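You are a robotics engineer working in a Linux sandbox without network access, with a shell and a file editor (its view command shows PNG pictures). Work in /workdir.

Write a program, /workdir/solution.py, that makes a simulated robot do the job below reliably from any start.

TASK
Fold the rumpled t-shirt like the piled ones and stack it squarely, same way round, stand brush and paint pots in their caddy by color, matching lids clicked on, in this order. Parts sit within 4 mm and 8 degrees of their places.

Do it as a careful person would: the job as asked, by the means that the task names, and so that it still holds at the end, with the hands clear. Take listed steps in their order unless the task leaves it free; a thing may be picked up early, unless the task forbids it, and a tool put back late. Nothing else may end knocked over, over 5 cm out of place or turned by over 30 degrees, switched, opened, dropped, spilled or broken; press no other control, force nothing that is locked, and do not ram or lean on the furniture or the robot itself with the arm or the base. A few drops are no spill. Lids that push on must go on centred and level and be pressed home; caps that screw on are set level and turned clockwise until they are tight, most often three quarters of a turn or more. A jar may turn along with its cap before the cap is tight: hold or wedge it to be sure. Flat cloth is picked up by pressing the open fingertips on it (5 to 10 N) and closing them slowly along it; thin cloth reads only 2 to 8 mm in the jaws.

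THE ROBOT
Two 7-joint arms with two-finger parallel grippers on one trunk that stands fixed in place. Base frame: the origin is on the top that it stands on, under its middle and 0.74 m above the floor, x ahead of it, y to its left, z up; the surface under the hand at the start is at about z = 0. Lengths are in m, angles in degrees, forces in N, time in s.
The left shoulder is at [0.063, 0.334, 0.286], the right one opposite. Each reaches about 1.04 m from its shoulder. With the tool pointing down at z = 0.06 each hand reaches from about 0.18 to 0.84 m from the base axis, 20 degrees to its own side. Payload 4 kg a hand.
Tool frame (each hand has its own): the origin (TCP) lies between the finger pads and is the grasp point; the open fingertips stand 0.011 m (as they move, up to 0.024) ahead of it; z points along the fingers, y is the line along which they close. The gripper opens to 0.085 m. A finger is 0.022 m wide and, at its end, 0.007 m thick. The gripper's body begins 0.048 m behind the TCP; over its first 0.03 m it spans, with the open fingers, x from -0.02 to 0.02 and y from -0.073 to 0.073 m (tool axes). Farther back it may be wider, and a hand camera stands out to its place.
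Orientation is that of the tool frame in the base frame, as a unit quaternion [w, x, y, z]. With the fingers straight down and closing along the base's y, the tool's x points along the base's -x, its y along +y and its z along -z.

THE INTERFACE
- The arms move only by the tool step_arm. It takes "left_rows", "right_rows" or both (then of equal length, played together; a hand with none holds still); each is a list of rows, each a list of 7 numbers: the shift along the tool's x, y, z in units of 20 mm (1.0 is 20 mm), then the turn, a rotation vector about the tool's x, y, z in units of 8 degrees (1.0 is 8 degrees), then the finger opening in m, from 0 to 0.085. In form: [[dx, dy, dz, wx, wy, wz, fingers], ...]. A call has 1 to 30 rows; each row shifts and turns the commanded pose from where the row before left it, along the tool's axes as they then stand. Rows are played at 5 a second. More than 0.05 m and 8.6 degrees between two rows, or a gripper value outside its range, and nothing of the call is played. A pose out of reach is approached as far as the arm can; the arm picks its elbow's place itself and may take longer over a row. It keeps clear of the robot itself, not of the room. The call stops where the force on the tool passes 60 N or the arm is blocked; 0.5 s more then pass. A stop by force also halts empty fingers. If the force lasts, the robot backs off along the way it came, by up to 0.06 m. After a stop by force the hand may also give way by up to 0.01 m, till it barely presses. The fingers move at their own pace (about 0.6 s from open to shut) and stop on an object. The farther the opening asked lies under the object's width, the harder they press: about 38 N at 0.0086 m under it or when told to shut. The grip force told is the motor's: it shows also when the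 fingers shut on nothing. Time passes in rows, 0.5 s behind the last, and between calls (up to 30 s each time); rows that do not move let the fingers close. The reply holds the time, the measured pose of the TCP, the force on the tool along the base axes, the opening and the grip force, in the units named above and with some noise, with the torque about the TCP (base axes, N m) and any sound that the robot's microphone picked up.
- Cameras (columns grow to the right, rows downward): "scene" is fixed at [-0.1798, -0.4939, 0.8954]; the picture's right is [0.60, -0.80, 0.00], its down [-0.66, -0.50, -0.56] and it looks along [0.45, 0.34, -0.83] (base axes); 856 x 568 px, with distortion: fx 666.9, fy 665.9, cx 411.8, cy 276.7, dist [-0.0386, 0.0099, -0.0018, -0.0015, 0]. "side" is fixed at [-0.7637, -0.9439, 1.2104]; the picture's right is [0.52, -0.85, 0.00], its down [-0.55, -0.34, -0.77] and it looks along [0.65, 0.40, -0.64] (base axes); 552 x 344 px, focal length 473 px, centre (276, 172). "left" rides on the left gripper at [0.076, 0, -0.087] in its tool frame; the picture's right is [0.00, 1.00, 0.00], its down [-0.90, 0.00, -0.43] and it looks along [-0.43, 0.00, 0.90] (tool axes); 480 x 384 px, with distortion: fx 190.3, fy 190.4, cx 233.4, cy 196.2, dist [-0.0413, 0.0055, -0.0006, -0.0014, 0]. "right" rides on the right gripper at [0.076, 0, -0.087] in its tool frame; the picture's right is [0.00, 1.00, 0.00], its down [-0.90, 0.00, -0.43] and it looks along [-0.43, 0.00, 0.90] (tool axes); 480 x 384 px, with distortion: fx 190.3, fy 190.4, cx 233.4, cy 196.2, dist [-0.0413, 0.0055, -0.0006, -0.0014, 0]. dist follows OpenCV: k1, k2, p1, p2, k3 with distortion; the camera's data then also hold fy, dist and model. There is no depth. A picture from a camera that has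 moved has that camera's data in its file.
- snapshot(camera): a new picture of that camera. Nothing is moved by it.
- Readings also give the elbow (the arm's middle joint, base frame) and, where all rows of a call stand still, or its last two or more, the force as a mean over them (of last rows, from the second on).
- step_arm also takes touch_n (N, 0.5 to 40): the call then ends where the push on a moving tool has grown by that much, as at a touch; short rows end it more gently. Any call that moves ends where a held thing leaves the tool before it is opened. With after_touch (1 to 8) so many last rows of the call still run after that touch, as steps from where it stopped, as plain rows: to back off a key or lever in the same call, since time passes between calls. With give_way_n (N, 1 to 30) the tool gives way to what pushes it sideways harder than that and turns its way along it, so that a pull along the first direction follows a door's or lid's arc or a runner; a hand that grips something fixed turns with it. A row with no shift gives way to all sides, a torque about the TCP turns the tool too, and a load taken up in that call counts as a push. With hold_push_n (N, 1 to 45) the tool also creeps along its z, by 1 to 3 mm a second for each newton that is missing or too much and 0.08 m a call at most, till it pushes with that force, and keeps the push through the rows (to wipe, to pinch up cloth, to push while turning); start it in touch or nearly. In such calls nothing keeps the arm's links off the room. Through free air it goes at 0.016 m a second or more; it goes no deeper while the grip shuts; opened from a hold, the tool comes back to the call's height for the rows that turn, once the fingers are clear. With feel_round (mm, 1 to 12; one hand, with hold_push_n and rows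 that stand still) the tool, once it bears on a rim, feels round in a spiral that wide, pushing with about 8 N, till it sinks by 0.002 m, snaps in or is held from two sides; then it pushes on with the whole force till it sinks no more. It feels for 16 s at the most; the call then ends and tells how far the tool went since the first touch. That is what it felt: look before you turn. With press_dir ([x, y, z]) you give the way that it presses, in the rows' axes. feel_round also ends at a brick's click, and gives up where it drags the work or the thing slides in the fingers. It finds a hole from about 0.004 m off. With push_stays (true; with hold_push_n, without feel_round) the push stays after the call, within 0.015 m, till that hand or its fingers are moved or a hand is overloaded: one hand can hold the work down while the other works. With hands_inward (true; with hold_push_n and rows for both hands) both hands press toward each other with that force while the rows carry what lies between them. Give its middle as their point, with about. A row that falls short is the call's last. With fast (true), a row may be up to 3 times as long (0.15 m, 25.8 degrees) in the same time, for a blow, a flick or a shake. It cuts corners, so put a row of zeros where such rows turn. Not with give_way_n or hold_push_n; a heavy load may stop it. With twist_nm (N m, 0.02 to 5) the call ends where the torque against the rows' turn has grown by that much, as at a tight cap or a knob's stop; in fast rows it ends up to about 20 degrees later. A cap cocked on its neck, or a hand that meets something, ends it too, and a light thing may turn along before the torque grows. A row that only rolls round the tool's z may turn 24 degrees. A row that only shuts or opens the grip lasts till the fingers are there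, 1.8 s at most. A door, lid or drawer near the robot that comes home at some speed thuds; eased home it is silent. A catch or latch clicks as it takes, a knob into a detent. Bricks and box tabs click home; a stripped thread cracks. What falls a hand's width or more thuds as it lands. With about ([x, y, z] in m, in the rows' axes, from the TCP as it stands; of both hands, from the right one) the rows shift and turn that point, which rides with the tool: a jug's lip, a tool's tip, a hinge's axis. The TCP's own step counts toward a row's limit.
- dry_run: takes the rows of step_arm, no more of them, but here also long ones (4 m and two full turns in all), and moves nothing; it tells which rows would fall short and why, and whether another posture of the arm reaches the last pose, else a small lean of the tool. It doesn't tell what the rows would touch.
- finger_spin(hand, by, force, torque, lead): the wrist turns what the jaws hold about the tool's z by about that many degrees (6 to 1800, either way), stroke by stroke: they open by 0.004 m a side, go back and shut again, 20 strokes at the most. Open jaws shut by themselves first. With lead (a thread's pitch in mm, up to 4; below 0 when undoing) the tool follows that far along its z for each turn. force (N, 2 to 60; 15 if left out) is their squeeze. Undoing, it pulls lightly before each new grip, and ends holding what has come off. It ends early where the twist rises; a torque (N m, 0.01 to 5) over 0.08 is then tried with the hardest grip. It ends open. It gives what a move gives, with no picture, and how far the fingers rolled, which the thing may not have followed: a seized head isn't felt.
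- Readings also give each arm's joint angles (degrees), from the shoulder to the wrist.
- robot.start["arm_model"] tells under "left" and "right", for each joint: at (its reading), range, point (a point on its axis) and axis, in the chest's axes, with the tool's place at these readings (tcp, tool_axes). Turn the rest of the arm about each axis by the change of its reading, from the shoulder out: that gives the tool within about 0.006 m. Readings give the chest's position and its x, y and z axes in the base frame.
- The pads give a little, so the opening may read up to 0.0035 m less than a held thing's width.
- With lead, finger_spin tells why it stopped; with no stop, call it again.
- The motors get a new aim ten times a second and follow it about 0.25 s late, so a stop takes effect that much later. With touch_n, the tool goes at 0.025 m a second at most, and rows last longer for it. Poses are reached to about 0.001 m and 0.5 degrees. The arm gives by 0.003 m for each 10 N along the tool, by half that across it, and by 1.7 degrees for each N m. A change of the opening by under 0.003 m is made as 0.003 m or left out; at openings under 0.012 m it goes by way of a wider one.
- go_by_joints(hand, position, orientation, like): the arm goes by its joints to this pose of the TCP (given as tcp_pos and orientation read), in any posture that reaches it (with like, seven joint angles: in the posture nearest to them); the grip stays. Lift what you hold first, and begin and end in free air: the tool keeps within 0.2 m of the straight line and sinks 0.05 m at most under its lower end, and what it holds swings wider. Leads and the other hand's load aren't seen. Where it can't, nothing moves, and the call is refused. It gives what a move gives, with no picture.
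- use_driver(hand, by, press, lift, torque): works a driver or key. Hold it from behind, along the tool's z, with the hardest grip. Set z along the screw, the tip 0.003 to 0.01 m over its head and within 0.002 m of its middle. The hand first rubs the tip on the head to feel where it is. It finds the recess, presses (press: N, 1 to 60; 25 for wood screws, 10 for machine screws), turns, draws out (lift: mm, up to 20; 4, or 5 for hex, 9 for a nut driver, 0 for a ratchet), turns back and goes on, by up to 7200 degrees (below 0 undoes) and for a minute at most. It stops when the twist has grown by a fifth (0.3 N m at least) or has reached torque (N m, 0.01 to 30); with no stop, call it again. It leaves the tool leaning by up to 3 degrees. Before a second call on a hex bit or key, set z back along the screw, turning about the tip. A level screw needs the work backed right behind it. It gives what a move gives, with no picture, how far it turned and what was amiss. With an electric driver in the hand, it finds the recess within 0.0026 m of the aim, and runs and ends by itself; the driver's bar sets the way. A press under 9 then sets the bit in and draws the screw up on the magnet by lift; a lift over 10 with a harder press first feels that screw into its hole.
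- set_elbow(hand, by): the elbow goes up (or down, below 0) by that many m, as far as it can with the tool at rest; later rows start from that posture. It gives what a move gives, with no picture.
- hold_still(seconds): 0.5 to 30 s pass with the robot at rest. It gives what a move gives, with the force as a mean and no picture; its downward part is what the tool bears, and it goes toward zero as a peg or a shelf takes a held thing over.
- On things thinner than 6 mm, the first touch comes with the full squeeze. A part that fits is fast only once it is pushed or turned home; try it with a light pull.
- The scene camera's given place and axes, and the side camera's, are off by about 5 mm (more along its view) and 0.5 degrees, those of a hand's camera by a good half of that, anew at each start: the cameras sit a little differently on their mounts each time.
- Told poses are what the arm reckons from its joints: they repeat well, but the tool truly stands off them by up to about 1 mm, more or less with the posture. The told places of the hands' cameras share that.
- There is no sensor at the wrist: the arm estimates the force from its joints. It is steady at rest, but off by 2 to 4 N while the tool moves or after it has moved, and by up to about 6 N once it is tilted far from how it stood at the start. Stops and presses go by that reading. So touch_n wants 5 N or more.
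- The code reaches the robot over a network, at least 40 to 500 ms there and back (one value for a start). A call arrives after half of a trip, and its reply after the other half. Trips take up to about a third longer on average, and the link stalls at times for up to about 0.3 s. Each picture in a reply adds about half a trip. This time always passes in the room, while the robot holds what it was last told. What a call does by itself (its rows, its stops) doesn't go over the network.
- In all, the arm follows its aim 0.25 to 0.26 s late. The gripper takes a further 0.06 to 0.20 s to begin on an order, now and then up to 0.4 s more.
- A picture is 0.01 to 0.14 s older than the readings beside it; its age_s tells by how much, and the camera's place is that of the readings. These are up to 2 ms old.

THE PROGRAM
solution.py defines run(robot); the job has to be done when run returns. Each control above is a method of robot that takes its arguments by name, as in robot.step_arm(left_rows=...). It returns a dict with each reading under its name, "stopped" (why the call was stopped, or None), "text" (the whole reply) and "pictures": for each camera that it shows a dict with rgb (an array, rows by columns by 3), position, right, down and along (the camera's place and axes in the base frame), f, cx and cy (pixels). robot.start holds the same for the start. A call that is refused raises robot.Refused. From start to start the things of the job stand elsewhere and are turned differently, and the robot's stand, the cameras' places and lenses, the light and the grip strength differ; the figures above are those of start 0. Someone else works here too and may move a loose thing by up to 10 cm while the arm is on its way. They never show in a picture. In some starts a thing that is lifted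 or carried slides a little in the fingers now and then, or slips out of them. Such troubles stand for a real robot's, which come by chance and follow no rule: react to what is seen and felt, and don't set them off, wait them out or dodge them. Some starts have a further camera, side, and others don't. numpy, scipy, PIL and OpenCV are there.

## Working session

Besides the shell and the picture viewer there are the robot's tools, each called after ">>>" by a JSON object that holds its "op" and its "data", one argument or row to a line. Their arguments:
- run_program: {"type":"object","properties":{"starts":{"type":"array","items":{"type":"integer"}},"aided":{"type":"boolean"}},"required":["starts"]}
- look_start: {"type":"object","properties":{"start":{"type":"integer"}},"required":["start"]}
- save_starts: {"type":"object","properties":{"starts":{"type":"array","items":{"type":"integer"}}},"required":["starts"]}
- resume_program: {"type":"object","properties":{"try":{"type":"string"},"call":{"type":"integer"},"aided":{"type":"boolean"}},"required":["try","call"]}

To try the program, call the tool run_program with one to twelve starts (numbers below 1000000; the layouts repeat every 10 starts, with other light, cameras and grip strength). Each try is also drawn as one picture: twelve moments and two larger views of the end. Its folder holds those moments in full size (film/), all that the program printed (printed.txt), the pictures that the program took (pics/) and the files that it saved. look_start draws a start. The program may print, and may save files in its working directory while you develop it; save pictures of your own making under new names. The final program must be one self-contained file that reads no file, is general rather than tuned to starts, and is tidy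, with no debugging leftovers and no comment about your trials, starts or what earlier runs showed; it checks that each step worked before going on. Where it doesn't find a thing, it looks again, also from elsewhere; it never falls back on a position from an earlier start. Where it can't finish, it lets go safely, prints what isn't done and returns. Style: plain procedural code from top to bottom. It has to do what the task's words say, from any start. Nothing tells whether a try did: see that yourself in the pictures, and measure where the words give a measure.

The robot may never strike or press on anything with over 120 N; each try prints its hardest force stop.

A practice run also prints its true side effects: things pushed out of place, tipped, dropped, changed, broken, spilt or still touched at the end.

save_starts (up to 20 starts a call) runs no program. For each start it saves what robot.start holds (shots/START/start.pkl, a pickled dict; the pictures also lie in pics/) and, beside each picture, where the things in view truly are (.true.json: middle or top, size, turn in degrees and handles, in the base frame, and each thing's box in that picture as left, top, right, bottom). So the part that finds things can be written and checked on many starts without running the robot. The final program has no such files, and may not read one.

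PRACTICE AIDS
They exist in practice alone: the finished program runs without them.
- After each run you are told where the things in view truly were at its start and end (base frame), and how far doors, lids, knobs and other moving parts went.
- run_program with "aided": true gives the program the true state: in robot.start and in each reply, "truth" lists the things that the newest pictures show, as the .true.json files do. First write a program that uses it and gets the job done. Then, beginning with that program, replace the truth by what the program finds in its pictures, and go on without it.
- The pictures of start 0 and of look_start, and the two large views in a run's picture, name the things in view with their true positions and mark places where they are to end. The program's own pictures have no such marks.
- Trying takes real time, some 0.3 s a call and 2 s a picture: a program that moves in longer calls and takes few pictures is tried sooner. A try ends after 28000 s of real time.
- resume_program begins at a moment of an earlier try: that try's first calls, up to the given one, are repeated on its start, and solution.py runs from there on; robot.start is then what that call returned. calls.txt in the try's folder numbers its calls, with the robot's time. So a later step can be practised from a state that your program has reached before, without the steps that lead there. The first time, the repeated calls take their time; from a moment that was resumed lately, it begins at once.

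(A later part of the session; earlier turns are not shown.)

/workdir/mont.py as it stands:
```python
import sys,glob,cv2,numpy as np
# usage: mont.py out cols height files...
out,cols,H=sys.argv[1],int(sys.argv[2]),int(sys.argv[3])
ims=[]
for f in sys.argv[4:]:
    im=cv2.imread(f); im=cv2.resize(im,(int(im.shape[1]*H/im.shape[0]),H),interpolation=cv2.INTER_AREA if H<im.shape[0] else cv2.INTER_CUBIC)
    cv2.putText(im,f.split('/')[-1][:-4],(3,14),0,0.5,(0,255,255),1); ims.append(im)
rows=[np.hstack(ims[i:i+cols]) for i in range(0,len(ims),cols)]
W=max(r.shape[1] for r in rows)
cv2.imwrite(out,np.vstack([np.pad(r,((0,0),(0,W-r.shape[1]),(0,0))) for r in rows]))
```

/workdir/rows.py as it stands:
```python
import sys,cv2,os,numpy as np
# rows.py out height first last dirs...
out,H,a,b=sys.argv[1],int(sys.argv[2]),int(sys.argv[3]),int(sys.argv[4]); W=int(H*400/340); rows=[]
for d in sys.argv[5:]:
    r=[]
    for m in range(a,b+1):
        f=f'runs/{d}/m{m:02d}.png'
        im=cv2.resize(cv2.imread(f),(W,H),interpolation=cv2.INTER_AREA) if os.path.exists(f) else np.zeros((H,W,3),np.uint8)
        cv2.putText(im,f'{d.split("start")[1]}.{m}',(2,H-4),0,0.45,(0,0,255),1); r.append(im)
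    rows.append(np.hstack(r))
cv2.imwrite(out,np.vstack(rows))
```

>>> {"op": "run_program", "data": {
  "starts": [81,82,83,84,85,88],
  "aided": true
}}

```text
start 81: the program ran to its end; ended at 219 s after 68 calls; force stops 0; side effects: tee is still touched; picture: runs/038_start81/film.png
truly, at the start (base frame, m): purple t-shirt middle [0.104, -0.134, 0.032], its own corners (two of the hem, then the upper outer ends) [[0.059, -0.216, 0.004], [0.127, -0.165, 0.001], [0.207, -0.132, 0.003], [0.017, -0.099, 0.009]], the middle of its top edge [0.129, -0.047, 0.01], 22% lying open; orange paint pot middle [0.329, -0.47, 0.028], turned -45.0 degrees; black paint pot middle [0.38, -0.521, 0.028], turned -45.0 degrees; green paint pot middle [0.278, -0.419, 0.028], turned -45.0 degrees; stencil brush middle [0.237, -0.562, 0.042], turned -45.0 degrees; orange pot lid middle [0.334, -0.572, 0.012], turned -45.0 degrees; black pot lid middle [0.227, -0.465, 0.012], turned -45.0 degrees; green pot lid middle [0.281, -0.518, 0.012], turned -45.0 degrees; paint board middle [0.322, -0.477, 0.003], turned -45.0 degrees; paint caddy middle [0.392, -0.407, 0.018], turned -45.0 degrees
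truly, at the end (base frame, m): purple t-shirt middle [0.343, -0.104, 0.014], its own corners (two of the hem, then the upper outer ends) [[0.278, -0.12, 0.046], [0.338, -0.181, 0.023], [0.327, -0.087, 0.012], [0.314, -0.054, 0.012]], the middle of its top edge [0.271, -0.155, 0.002], 24% lying open; orange paint pot middle [0.329, -0.47, 0.028], turned -45.0 degrees; black paint pot middle [0.38, -0.521, 0.028], turned -45.0 degrees; green paint pot middle [0.278, -0.419, 0.028], turned -45.0 degrees; stencil brush middle [0.237, -0.562, 0.042], turned -45.0 degrees; orange pot lid middle [0.334, -0.572, 0.012], turned -45.0 degrees; black pot lid middle [0.227, -0.465, 0.012], turned -45.0 degrees; green pot lid middle [0.281, -0.518, 0.012], turned -45.0 degrees; paint caddy middle [0.392, -0.407, 0.018], turned -45.0 degrees; paint board middle [0.322, -0.477, 0.003], turned -45.0 degrees; orange napkin middle [0.701, -0.183, 0.014], its own corners [[0.766, -0.192, 0.001], [0.746, -0.101, 0.004], [0.597, -0.199, 0.001], [0.738, -0.294, 0.001]], 34% lying open

start 82: the program ran to its end; ended at 197 s after 73 calls; force stops 0; side effects: none; picture: runs/038_start82/film.png
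truly, at the start (base frame, m): purple t-shirt middle [0.069, -0.169, 0.032], its own corners (two of the hem, then the upper outer ends) [[0.023, -0.251, 0.004], [0.091, -0.201, 0.001], [0.172, -0.167, 0.003], [-0.018, -0.134, 0.009]], the middle of its top edge [0.094, -0.082, 0.01], 22% lying open; orange paint pot middle [0.293, -0.506, 0.028], turned -45.0 degrees; black paint pot middle [0.344, -0.556, 0.028], turned -45.0 degrees; green paint pot middle [0.243, -0.455, 0.028], turned -45.0 degrees; stencil brush middle [0.202, -0.598, 0.042], turned -45.0 degrees; orange pot lid middle [0.299, -0.607, 0.012], turned -45.0 degrees; black pot lid middle [0.192, -0.5, 0.012], turned -45.0 degrees; green pot lid middle [0.245, -0.554, 0.012], turned -45.0 degrees; paint board middle [0.286, -0.513, 0.003], turned -45.0 degrees; orange napkin middle [0.666, -0.219, 0.014], its own corners [[0.731, -0.228, 0.001], [0.711, -0.136, 0.004], [0.562, -0.237, 0.001], [0.702, -0.329, 0.001]], 34% lying open
truly, at the end (base frame, m): purple t-shirt middle [-0.121, 0.203, 0.056], its own corners (two of the hem, then the upper outer ends) [[-0.075, 0.268, 0.049], [-0.058, 0.218, 0.055], [-0.067, 0.169, 0.06], [-0.121, 0.218, 0.056]], the middle of its top edge [-0.021, 0.235, 0.042], 28% lying open; orange paint pot middle [0.293, -0.506, 0.028], turned -45.0 degrees; black paint pot middle [0.344, -0.556, 0.028], turned -45.0 degrees; green paint pot middle [0.243, -0.455, 0.028], turned -45.0 degrees; stencil brush middle [0.202, -0.598, 0.042], turned -45.0 degrees; orange pot lid middle [0.299, -0.607, 0.012], turned -45.0 degrees; black pot lid middle [0.192, -0.5, 0.012], turned -45.0 degrees; green pot lid middle [0.245, -0.554, 0.012], turned -45.0 degrees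; folded purple t-shirt middle [-0.094, 0.21, 0.03], turned -65.0 degrees; folded purple t-shirt middle [-0.094, 0.214, 0.01], turned -68.0 degrees; paint caddy middle [0.357, -0.442, 0.018], turned -45.0 degrees; red tape gun middle [-0.323, 0.428, 0.029], turned 55.0 degrees; orange napkin middle [0.666, -0.219, 0.014], its own corners [[0.731, -0.228, 0.001], [0.711, -0.136, 0.004], [0.562, -0.237, 0.001], [0.702, -0.329, 0.001]], 34% lying open; paint board middle [0.286, -0.513, 0.003], turned -45.0 degrees
truly, parts that move: brown carton back wall turns from 90 (shut) to 0 (open) degrees: 178 at the start, 178 to 178 on the way, 178 at the end

start 83: the program ran to its end; ended at 215 s after 112 calls; force stops 0; side effects: none; picture: runs/038_start83/film.png
truly, at the start (base frame, m): purple t-shirt middle [0.14, -0.169, 0.032], its own corners (two of the hem, then the upper outer ends) [[0.094, -0.251, 0.004], [0.162, -0.201, 0.001], [0.242, -0.167, 0.003], [0.052, -0.134, 0.009]], the middle of its top edge [0.165, -0.082, 0.01], 22% lying open; orange paint pot middle [0.364, -0.506, 0.028], turned -45.0 degrees; black paint pot middle [0.415, -0.556, 0.028], turned -45.0 degrees; green paint pot middle [0.313, -0.455, 0.028], turned -45.0 degrees; stencil brush middle [0.272, -0.598, 0.042], turned -45.0 degrees; orange pot lid middle [0.37, -0.607, 0.012], turned -45.0 degrees; black pot lid middle [0.262, -0.5, 0.012], turned -45.0 degrees; green pot lid middle [0.316, -0.554, 0.012], turned -45.0 degrees; paint board middle [0.357, -0.513, 0.003], turned -45.0 degrees; paint caddy middle [0.428, -0.442, 0.018], turned -45.0 degrees; orange napkin middle [0.737, -0.219, 0.014], its own corners [[0.801, -0.228, 0.001], [0.782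, -0.136, 0.004], [0.633, -0.237, 0.001], [0.773, -0.329, 0.001]], 34% lying open
truly, at the end (base frame, m): purple t-shirt middle [-0.187, 0.051, 0.055], its own corners (two of the hem, then the upper outer ends) [[-0.166, 0.143, 0.042], [-0.116, 0.095, 0.051], [-0.134, 0.024, 0.05], [-0.195, 0.067, 0.052]], the middle of its top edge [-0.1, 0.107, 0.042], 26% lying open; orange paint pot middle [0.364, -0.506, 0.028], turned -45.0 degrees; black paint pot middle [0.415, -0.556, 0.028], turned -45.0 degrees; green paint pot middle [0.313, -0.455, 0.028], turned -45.0 degrees; stencil brush middle [0.272, -0.598, 0.042], turned -45.0 degrees; orange pot lid middle [0.37, -0.607, 0.012], turned -45.0 degrees; black pot lid middle [0.262, -0.5, 0.012], turned -45.0 degrees; green pot lid middle [0.316, -0.554, 0.012], turned -45.0 degrees; folded purple t-shirt middle [-0.159, 0.073, 0.03], turned -47.0 degrees; folded purple t-shirt middle [-0.158, 0.08, 0.01], turned -50.0 degrees; red tape gun middle [-0.253, 0.428, 0.029], turned 55.0 degrees
truly, parts that move: brown carton right bottom flap turns from 90 (shut) to 0 (open) degrees: -0 at the start, -0 to -0 on the way, -0 at the end

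start 84: the program ran to its end; ended at 217 s after 65 calls; force stops 0; side effects: none; picture: runs/038_start84/film.png
truly, at the start (base frame, m): purple t-shirt middle [0.14, -0.169, 0.032], its own corners (two of the hem, then the upper outer ends) [[0.094, -0.251, 0.004], [0.162, -0.201, 0.001], [0.242, -0.167, 0.003], [0.052, -0.134, 0.009]], the middle of its top edge [0.165, -0.082, 0.01], 22% lying open; orange paint pot middle [0.364, -0.506, 0.028], turned -45.0 degrees; black paint pot middle [0.415, -0.556, 0.028], turned -45.0 degrees; green paint pot middle [0.313, -0.455, 0.028], turned -45.0 degrees; stencil brush middle [0.272, -0.598, 0.042], turned -45.0 degrees; orange pot lid middle [0.37, -0.607, 0.012], turned -45.0 degrees; black pot lid middle [0.262, -0.5, 0.012], turned -45.0 degrees; green pot lid middle [0.316, -0.554, 0.012], turned -45.0 degrees; paint board middle [0.357, -0.513, 0.003], turned -45.0 degrees; paint caddy middle [0.428, -0.442, 0.018], turned -45.0 degrees
truly, at the end (base frame, m): purple t-shirt middle [0.411, -0.053, 0.01], its own corners (two of the hem, then the upper outer ends) [[0.536, 0.093, 0.032], [0.594, 0.029, 0.025], [0.383, -0.114, 0.025], [0.319, -0.051, 0.023]], the middle of its top edge [0.286, -0.172, 0.002], 46% lying open; orange paint pot middle [0.364, -0.506, 0.028], turned -45.0 degrees; black paint pot middle [0.415, -0.556, 0.028], turned -45.0 degrees; green paint pot middle [0.313, -0.455, 0.028], turned -45.0 degrees; stencil brush middle [0.272, -0.598, 0.042], turned -45.0 degrees; orange pot lid middle [0.37, -0.607, 0.012], turned -45.0 degrees; black pot lid middle [0.262, -0.5, 0.012], turned -45.0 degrees; green pot lid middle [0.316, -0.554, 0.012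], turned -45.0 degrees; paint caddy middle [0.428, -0.442, 0.018], turned -45.0 degrees; paint board middle [0.357, -0.513, 0.003], turned -45.0 degrees; orange napkin middle [0.737, -0.219, 0.014], its own corners [[0.801, -0.228, 0.001], [0.782, -0.136, 0.004], [0.633, -0.237, 0.001], [0.773, -0.329, 0.001]], 34% lying open

start 85: the program ran to its end; ended at 216 s after 69 calls; force stops 0; side effects: none; picture: runs/038_start85/film.png
truly, at the start (base frame, m): purple t-shirt middle [0.14, -0.099, 0.032], its own corners (two of the hem, then the upper outer ends) [[0.094, -0.18, 0.004], [0.162, -0.13, 0.001], [0.242, -0.096, 0.003], [0.052, -0.063, 0.009]], the middle of its top edge [0.165, -0.012, 0.01], 22% lying open; orange paint pot middle [0.364, -0.435, 0.028], turned -45.0 degrees; black paint pot middle [0.415, -0.486, 0.028], turned -45.0 degrees; green paint pot middle [0.313, -0.384, 0.028], turned -45.0 degrees; stencil brush middle [0.272, -0.527, 0.042], turned -45.0 degrees; orange pot lid middle [0.37, -0.537, 0.012], turned -45.0 degrees; black pot lid middle [0.262, -0.429, 0.012], turned -45.0 degrees; green pot lid middle [0.316, -0.483, 0.012], turned -45.0 degrees; paint caddy middle [0.428, -0.371, 0.018], turned -45.0 degrees; paint board middle [0.357, -0.442, 0.003], turned -45.0 degrees
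truly, at the end (base frame, m): purple t-shirt middle [-0.115, 0.196, 0.054], its own corners (two of the hem, then the upper outer ends) [[-0.057, 0.298, 0.045], [-0.024, 0.184, 0.048], [-0.083, 0.218, 0.063], [-0.119, 0.206, 0.048]], the middle of its top edge [-0.028, 0.24, 0.042], 28% lying open; orange paint pot middle [0.364, -0.435, 0.028], turned -45.0 degrees; black paint pot middle [0.415, -0.486, 0.028], turned -45.0 degrees; green paint pot middle [0.313, -0.384, 0.028], turned -45.0 degrees; stencil brush middle [0.272, -0.527, 0.042], turned -45.0 degrees; orange pot lid middle [0.37, -0.537, 0.012], turned -45.0 degrees; black pot lid middle [0.262, -0.429, 0.012], turned -45.0 degrees; green pot lid middle [0.316, -0.483, 0.012], turned -45.0 degrees; folded purple t-shirt middle [-0.093, 0.192, 0.03], turned -69.0 degrees; folded purple t-shirt middle [-0.092, 0.195, 0.01], turned -72.0 degrees; paint caddy middle [0.428, -0.371, 0.018], turned -45.0 degrees; orange napkin middle [0.737, -0.148, 0.014], its own corners [[0.801, -0.157, 0.001], [0.782, -0.065, 0.004], [0.633, -0.167, 0.001], [0.773, -0.258, 0.001]], 34% lying open; red tape gun middle [-0.253, 0.499, 0.029], turned 55.0 degrees; paint board middle [0.357, -0.442, 0.003], turned -45.0 degrees

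start 88: the program ran to its end; ended at 213 s after 69 calls; force stops 0; side effects: none; picture: runs/038_start88/film.png
truly, at the start (base frame, m): purple t-shirt middle [0.14, -0.099, 0.032], its own corners (two of the hem, then the upper outer ends) [[0.094, -0.18, 0.004], [0.162, -0.13, 0.001], [0.242, -0.096, 0.003], [0.052, -0.063, 0.009]], the middle of its top edge [0.165, -0.012, 0.01], 22% lying open; orange paint pot middle [0.364, -0.435, 0.028], turned -45.0 degrees; black paint pot middle [0.415, -0.486, 0.028], turned -45.0 degrees; green paint pot middle [0.313, -0.384, 0.028], turned -45.0 degrees; stencil brush middle [0.272, -0.527, 0.042], turned -45.0 degrees; orange pot lid middle [0.37, -0.537, 0.012], turned -45.0 degrees; black pot lid middle [0.262, -0.429, 0.012], turned -45.0 degrees; green pot lid middle [0.316, -0.483, 0.012], turned -45.0 degrees; paint board middle [0.357, -0.442, 0.003], turned -45.0 degrees; paint caddy middle [0.428, -0.371, 0.018], turned -45.0 degrees
truly, at the end (base frame, m): purple t-shirt middle [-0.116, 0.171, 0.054], its own corners (two of the hem, then the upper outer ends) [[-0.109, 0.25, 0.047], [-0.046, 0.187, 0.054], [-0.07, 0.181, 0.053], [-0.141, 0.204, 0.056]], the middle of its top edge [-0.046, 0.261, 0.042], 30% lying open; orange paint pot middle [0.364, -0.435, 0.028], turned -45.0 degrees; black paint pot middle [0.415, -0.486, 0.028], turned -45.0 degrees; green paint pot middle [0.313, -0.384, 0.028], turned -45.0 degrees; stencil brush middle [0.272, -0.527, 0.042], turned -45.0 degrees; orange pot lid middle [0.37, -0.537, 0.012], turned -45.0 degrees; black pot lid middle [0.262, -0.429, 0.012], turned -45.0 degrees; green pot lid middle [0.316, -0.483, 0.012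], turned -45.0 degrees; folded purple t-shirt middle [-0.1, 0.181, 0.03], turned -31.0 degrees; folded purple t-shirt middle [-0.104, 0.191, 0.01], turned -34.0 degrees; paint caddy middle [0.428, -0.371, 0.018], turned -45.0 degrees; paint board middle [0.357, -0.442, 0.003], turned -45.0 degrees; orange napkin middle [0.737, -0.148, 0.014], its own corners [[0.801, -0.157, 0.001], [0.782, -0.065, 0.004], [0.633, -0.167, 0.001], [0.773, -0.258, 0.001]], 34% lying open; red tape gun middle [-0.253, 0.499, 0.029], turned 55.0 degrees
```

```bash
cd /workdir; python rows.py v/a.png 170 4 12 038_start81 038_start82 038_start83 038_start84 038_start85 038_start88; for s in 81 82 83 84 85 88; do echo == $s $(grep -h -E "SIZE_OF|FETCH|DRAW|PINCH_CR|DONE|ERROR|leant|STOP|REFUSED|False" runs/038_start$s/log.txt | grep -v IS_OBL | sed -e 's/<pic>//; s/(\[[^)]*)//; s/ l\[.*ev=[-0-9.]*//' | uniq | cut -c1-100) | cut -c1-600; echo $(grep -E "^TRUTH" runs/038_start$s/log.txt | sed -E "s/.*'top_z': ([0-9.]+).*/\1/" | tr '\n' ' '); done; python mont.py v/b.png 2 300 runs/038_start8[2358]/o.png
```

```text
== 81 HANG_AND_LAY False -> True SIZE_OF -> [0.3823 0.1666]
0.115 0.115 0.025 0.03 0.024 0.026 0.025 0.027 0.028 0.037
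== 82 HANG_AND_LAY False -> True SIZE_OF -> [0.3811 0.1745] SIZE_OF -> [0.1928 0.1784] PINCH_CREASE -> True SIZE_OF -> [0.1911 0.1782] DRAW_ONTO_PILE 0.1911 -> True LIES_WELL -> False
0.115 0.115 0.029 0.029 0.03 0.039 0.047 0.047 0.047 0.047 0.082
== 83 HANG_AND_LAY False -> True SIZE_OF -> [0.3756 0.1632] SIZE_OF -> [0.1794 0.1721] PINCH_CREASE -> True SIZE_OF -> [0.1783 0.1704] DRAW_ONTO_PILE 0.1783 -> False REFUSED go_by_joints it found no way there; nothing moved PINCH {'left': array} ({'left': np.float64(-41.628916431208694)},) False #83 t=196.3 rt=1403 STOP stopped in row 5 (right hand): the arm was blocked (hand on the other arm) HANG_BY_ONE [-0.1655 0.0769] 0.0400 -> False FETCH_BACK -> None #96 t=206.4 rt=1422 STOP stopped in row 1 (right hand): the arm was blocked (hand on the other arm) ERROR the shirt is not to be seen
0.115 0.115 0.025 0.031 0.038 0.038 0.055 0.055 0.055 0.055 0.078 0.078 0.078 0.078 0.078 0.078 0.078
== 84 HANG_AND_LAY False -> True #26 t=88.4 rt=890 {'touch_n': 5.5} STOP stopped in row 7 (right hand): touch #27 t=89.8 rt=900 {'touch_n': 5.5} STOP stopped in row 4 (left hand): touch HANG_AND_LAY False -> True #42 t=142.8 rt=1231 {'touch_n': 5.5} STOP stopped in row 8 (right hand): touch #43 t=144.3 rt=1238 {'touch_n': 5.5} STOP stopped in row 4 (right hand): touch HANG_AND_LAY False -> True
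0.115 0.115 0.022 0.032 0.027 0.028 0.026 0.028 0.038
== 85 HANG_AND_LAY False -> True SIZE_OF -> [0.3877 0.1696] SIZE_OF -> [0.1954 0.178 ] PINCH_CREASE -> True SIZE_OF -> [0.1958 0.1783] DRAW_ONTO_PILE 0.1958 -> True
0.115 0.115 0.025 0.03 0.033 0.041 0.038 0.038 0.038 0.038 0.074
== 88 HANG_AND_LAY False -> True SIZE_OF -> [0.3825 0.1651] SIZE_OF -> [0.1964 0.1686] PINCH_CREASE -> True SIZE_OF -> [0.1939 0.1684] DRAW_ONTO_PILE 0.1939 -> True
0.115 0.115 0.028 0.028 0.033 0.037 0.04 0.04 0.04 0.04 0.073
```

View /workdir/v/a.png

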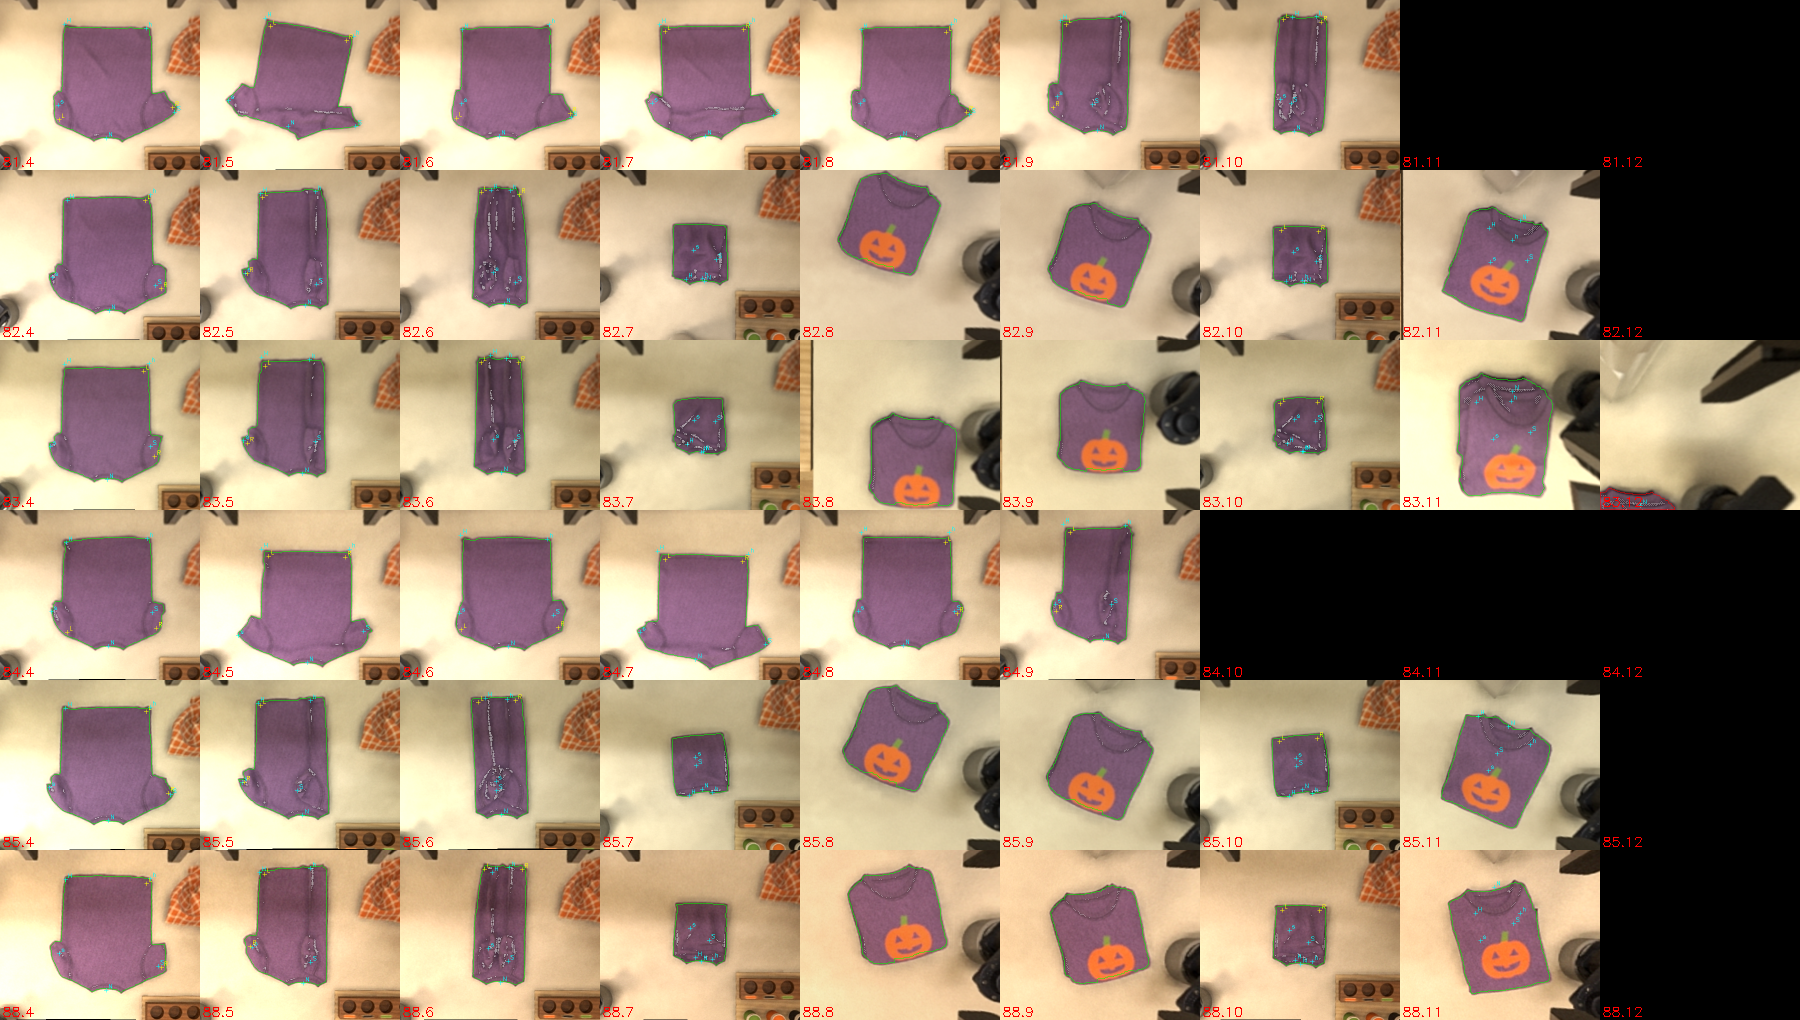

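View /workdir/v/b.png

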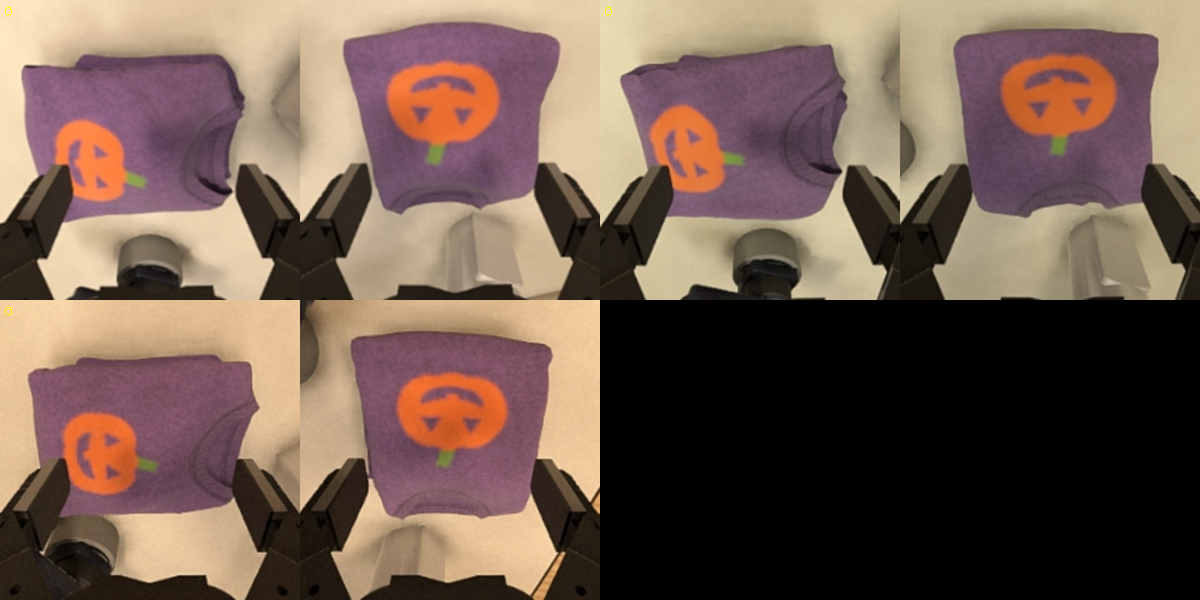

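```bash
cd /workdir; ls; wc -l src/*.py; cat build.sh; cat src/a_core.py
```

```text
__pycache__
build.sh
carry.py
dev.py
devinit.py
evmax.py
exp1.py
full.py
lay_view.sh
lib.py
main.py
mont.py
pics
rows.py
runs
seq.py
shirt.py
shots
show.py
solution.py
spy.py
src
src_old1
src_old2
src_old3
start0
t1.py
t10.py
t11.py
t12.py
t13.py
t14.py
t15.py
t2.py
t3.py
t4.py
t5.py
t6.py
t7.py
t8.py
t9.py
v
viz.py
  229 src/a_core.py
  128 src/b1_shirt_see.py
  419 src/b2_shirt_do.py
  175 src/c_paint_see.py
  283 src/d_paint_do.py
   28 src/z_run.py
 1262 total
#!/bin/sh
cd /workdir && cat src/*.py > main.py
"""Fold the t-shirt onto its pile, stand the brush and the paint pots in their caddy, click the lids on.

Lengths are in m and angles in degrees, in the base frame. A hand's pose is the array
[x, y, z, yaw, lean x, lean y, opening]; the lean is the way the fingers point off the vertical.
"""
import itertools

import cv2
import numpy as np
from scipy import ndimage
from scipy.optimize import least_squares
from scipy.spatial.transform import Rotation

HANDS = ("left", "right")
SHOULDER = {"left": np.array([0.063, 0.334, 0.286]), "right": np.array([0.063, -0.334, 0.286])}
WRIST_TO_TCP = 0.31
WRIST_NEAREST, WRIST_FARTHEST = 0.25, 0.68
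CAMERA_ASIDE = 0.076
CAMERA_ABOVE = 0.087
OPEN = 0.085

# The robot, its last readings, and what has been found out so far.
job = {}


# ---------------------------------------------------------------- geometry

def toward(angle):
    """Unit vector along a heading."""
    return np.stack([np.cos(np.radians(angle)), np.sin(np.radians(angle))], -1)


def heading(vector):
    return np.degrees(np.arctan2(vector[1], vector[0]))


def length(vector):
    return np.linalg.norm(vector, axis=-1)


def wrap(angle, middle=0.0, period=360.0):
    """The equal angle that lies nearest to middle."""
    return (angle - middle + period / 2) % period - period / 2 + middle


def turned(points, angle):
    """Points of the plane, turned about the origin."""
    return np.asarray(points) @ np.array([toward(angle), toward(angle + 90)])


def at_height(points, z):
    points = np.asarray(points, float)[..., :2]
    return np.concatenate([points, np.full(points.shape[:-1] + (1,), z)], -1)


# ---------------------------------------------------------------- moving

def tool_axes(pose):
    lean = Rotation.from_rotvec([pose[5], -pose[4], 0], degrees=True)
    return (lean * Rotation.from_euler("z", pose[3], degrees=True)).as_matrix() * [-1, 1, -1]


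def bearing(hand, point):
    """Heading from the arm's base to a point. The wrist can take yaws of 10 to 350 degrees more."""
    return wrap(heading(point[:2] - SHOULDER[hand][:2]), -45 if hand == "left" else 45)


def pose_of(hand):
    place = np.array(job["readings"][hand + "_tcp_pos"])
    axes = Rotation.from_quat(np.roll(job["readings"][hand + "_orientation"], -1)).as_matrix()
    lean = toward(heading(axes[:, 2])) * np.degrees(np.arctan2(length(axes[:2, 2]), -axes[2, 2]))
    upright = Rotation.from_rotvec([-lean[1], lean[0], 0], degrees=True).as_matrix() @ axes
    roll = job["readings"][hand + "_joint angles"][6] * (1 if hand == "right" else -1)
    yaw = wrap(heading(-upright[:, 0]), bearing(hand, place) + 180 + roll)
    return np.array([*place, yaw, *lean, job["opening"][hand]])


def way(at=(), z=np.nan, yaw=np.nan, lean=(np.nan, np.nan), opening=np.nan):
    """A pose to go to; what is left out stays as it is."""
    pose = np.array([np.nan, np.nan, z, yaw, *lean, opening])
    pose[:len(at)] = at
    return pose


def note(reply):
    job["readings"].update(reply)
    job["sounds"] += [line for line in reply["text"].splitlines() if line.startswith("heard")]
    return reply


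def play(*stages, stride=0.04, **options):
    """Go through stages ({hand: pose}) in straight lines. Tells whether the last one was reached."""
    poses = {hand: pose_of(hand) for hand in HANDS if any(hand in stage for stage in stages)}
    rows = {hand: [] for hand in poses}
    for stage in stages:
        goals = {hand: np.where(np.isnan(stage.get(hand, pose)), pose, stage.get(hand, pose))
                 for hand, pose in poses.items()}
        shift = max(length((goals[hand] - poses[hand])[:3]) for hand in poses)
        turn = max(length((goals[hand] - poses[hand])[3:6]) for hand in poses)
        count = int(np.ceil(max(shift / stage.get("stride", stride), turn / 8, 1e-3)))
        for hand in poses:
            track = np.linspace(poses[hand], goals[hand], count + 1)
            for old, new in zip(track, track[1:]):
                axes = tool_axes(old)
                spin = Rotation.from_matrix(axes.T @ tool_axes(new)).as_rotvec(degrees=True)
                rows[hand].append(np.r_[(new - old)[:3] @ axes / 0.02, spin / 8, goals[hand][6]].tolist())
        poses = goals
    for first in range(0, max(map(len, rows.values())), 30):
        part = {hand: rows[hand][first:first + 30] for hand in rows}
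        reply = note(job["robot"].step_arm(**{hand + "_rows": part[hand] for hand in part}, **options))
        job["opening"].update({hand: part[hand][-1][6] for hand in part})
        if reply["stopped"]:
            return False
    return all(length((pose_of(hand) - poses[hand])[:3]) < 0.015 for hand in poses)


def move(hand, *ways, **options):
    return play(*[{hand: pose} for pose in ways], **options)


def go_by_joints(hand, pose, like):
    """Go to a pose in the posture that is most like the given joint angles, or else by rows."""
    orientation = np.roll(Rotation.from_matrix(tool_axes(pose)).as_quat(), 1)
    try:
        note(job["robot"].go_by_joints(hand=hand, position=pose[:3].tolist(), orientation=orientation.tolist(),
                                       like=[float(angle) for angle in like]))
    except job["robot"].Refused:
        move(hand, pose)


def push(hand, force, seconds, **options):
    """Press straight down with a force."""
    rows = [[0, 0, 0, 0, 0, 0, job["opening"][hand]]] * round(5 * seconds)
    down = (-tool_axes(pose_of(hand))[2]).tolist()
    note(job["robot"].step_arm(**{hand + "_rows": rows}, hold_push_n=force, press_dir=down, **options))


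def opening_of(hand):
    return job["readings"][hand + "_opening"]


def tip_ahead(opening):
    """How far the fingertips stand ahead of the TCP."""
    return np.interp(opening, [0.012, 0.025, 0.04, 0.055, 0.07, 0.085],
                     [0.0243, 0.0242, 0.0227, 0.0203, 0.0165, 0.0112])


def reach_lean(hand, point, along=None):
    """The least lean that brings the wrist within its shoulder's reach; along limits it to one heading."""
    out = np.asarray(point[:2]) - SHOULDER[hand][:2]
    inward = heading(-out if length(out) < 0.4 else out)
    line = toward(inward if along is None else wrap(along, inward, 180))
    for angle in range(0, 40):
        slant = toward(angle) * WRIST_TO_TCP
        reach = length(np.r_[out - line * slant[1], point[2] + slant[0] - SHOULDER[hand][2]])
        if WRIST_NEAREST < reach < WRIST_FARTHEST:
            break
    return line * angle


def raise_elbow(hand):
    """Bring a leaning elbow upright, where it is clear of the wall and of the other arm."""
    for _ in range(2):
        if abs(job["readings"][hand + "_joint angles"][2]) > 25:
            note(job["robot"].set_elbow(hand=hand, by=0.2))


# ---------------------------------------------------------------- pictures

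def corrected(picture, error):
    """The picture's camera, shifted and turned on its mount by error."""
    axes = np.array([picture["right"], picture["down"], picture["along"]])
    right, down, along = Rotation.from_rotvec(error[3:6]).as_matrix() @ axes
    return dict(picture, position=picture["position"] + error[:3] @ axes, right=right, down=down, along=along)


def look(hand):
    picture = job["robot"].snapshot(camera=hand)["pictures"][hand]
    return corrected(picture, job["mount"][hand])


def project(picture, points):
    """Pixel places of points; those behind or far beside the camera fall outside the picture."""
    offset = np.asarray(points) - picture["position"]
    depth = np.maximum(offset @ picture["along"], 1e-3)
    x, y = np.clip(offset @ picture["right"] / depth, -3, 3), np.clip(offset @ picture["down"] / depth, -3, 3)
    k1, k2, p1, p2, k3 = picture["dist"]
    r2 = x * x + y * y
    gain = 1 + r2 * (k1 + r2 * (k2 + r2 * k3))
    return np.stack([picture["f"] * (x * gain + 2 * p1 * x * y + p2 * (r2 + 2 * x * x)) + picture["cx"],
                     picture["fy"] * (y * gain + p1 * (r2 + 2 * y * y) + 2 * p2 * x * y) + picture["cy"]], -1)


def sample(picture, points, past_fingers=False):
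    """Colours at a 2-D array of points; NaN outside the picture and where the fingers may hide them."""
    pixels = project(picture, points).astype(np.float32)
    image = picture["rgb"].astype(np.float32)
    if not past_fingers:
        image[int(picture["cy"] + 0.17 * picture["fy"]):] = np.nan
    colours = cv2.remap(image, pixels[..., 0], pixels[..., 1], cv2.INTER_CUBIC, borderValue=(np.nan,) * 3)
    return np.maximum(colours, 0)


def grid(middle, half, pitch, angle=0.0):
    """A square of points round middle; its first index runs along the heading angle."""
    steps = np.arange(-round(half / pitch), round(half / pitch) + 1) * pitch
    return np.asarray(middle)[:2] + turned(np.stack(np.meshgrid(steps, steps, indexing="ij"), -1), angle)


def smooth(image):
    return cv2.GaussianBlur(image, (3, 3), 0)


def tint(colours):
    """Redness, blueness and brightness on a log scale, so that light and colour cast only add."""
    red, green, blue = np.moveaxis(np.log(colours + 12), -1, 0)
    return np.stack([red - green, blue - green, 0.4 * green], -1)


def view_pose(hand, target, z, yaw, slant=0.15):
    """The pose at height z whose camera looks down on target, by slant toward the fingers."""
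    place = at_height(target[:2] + toward(yaw) * (CAMERA_ASIDE - slant * (z + CAMERA_ABOVE)), z)
    return way(place, yaw=yaw, lean=reach_lean(hand, place))


def distance_to_line(points, start, end):
    span = end - start
    share = np.clip((points - start) @ span / max(span @ span, 1e-9), 0, 1)
    return length(points - start - np.multiply.outer(share, span))
```

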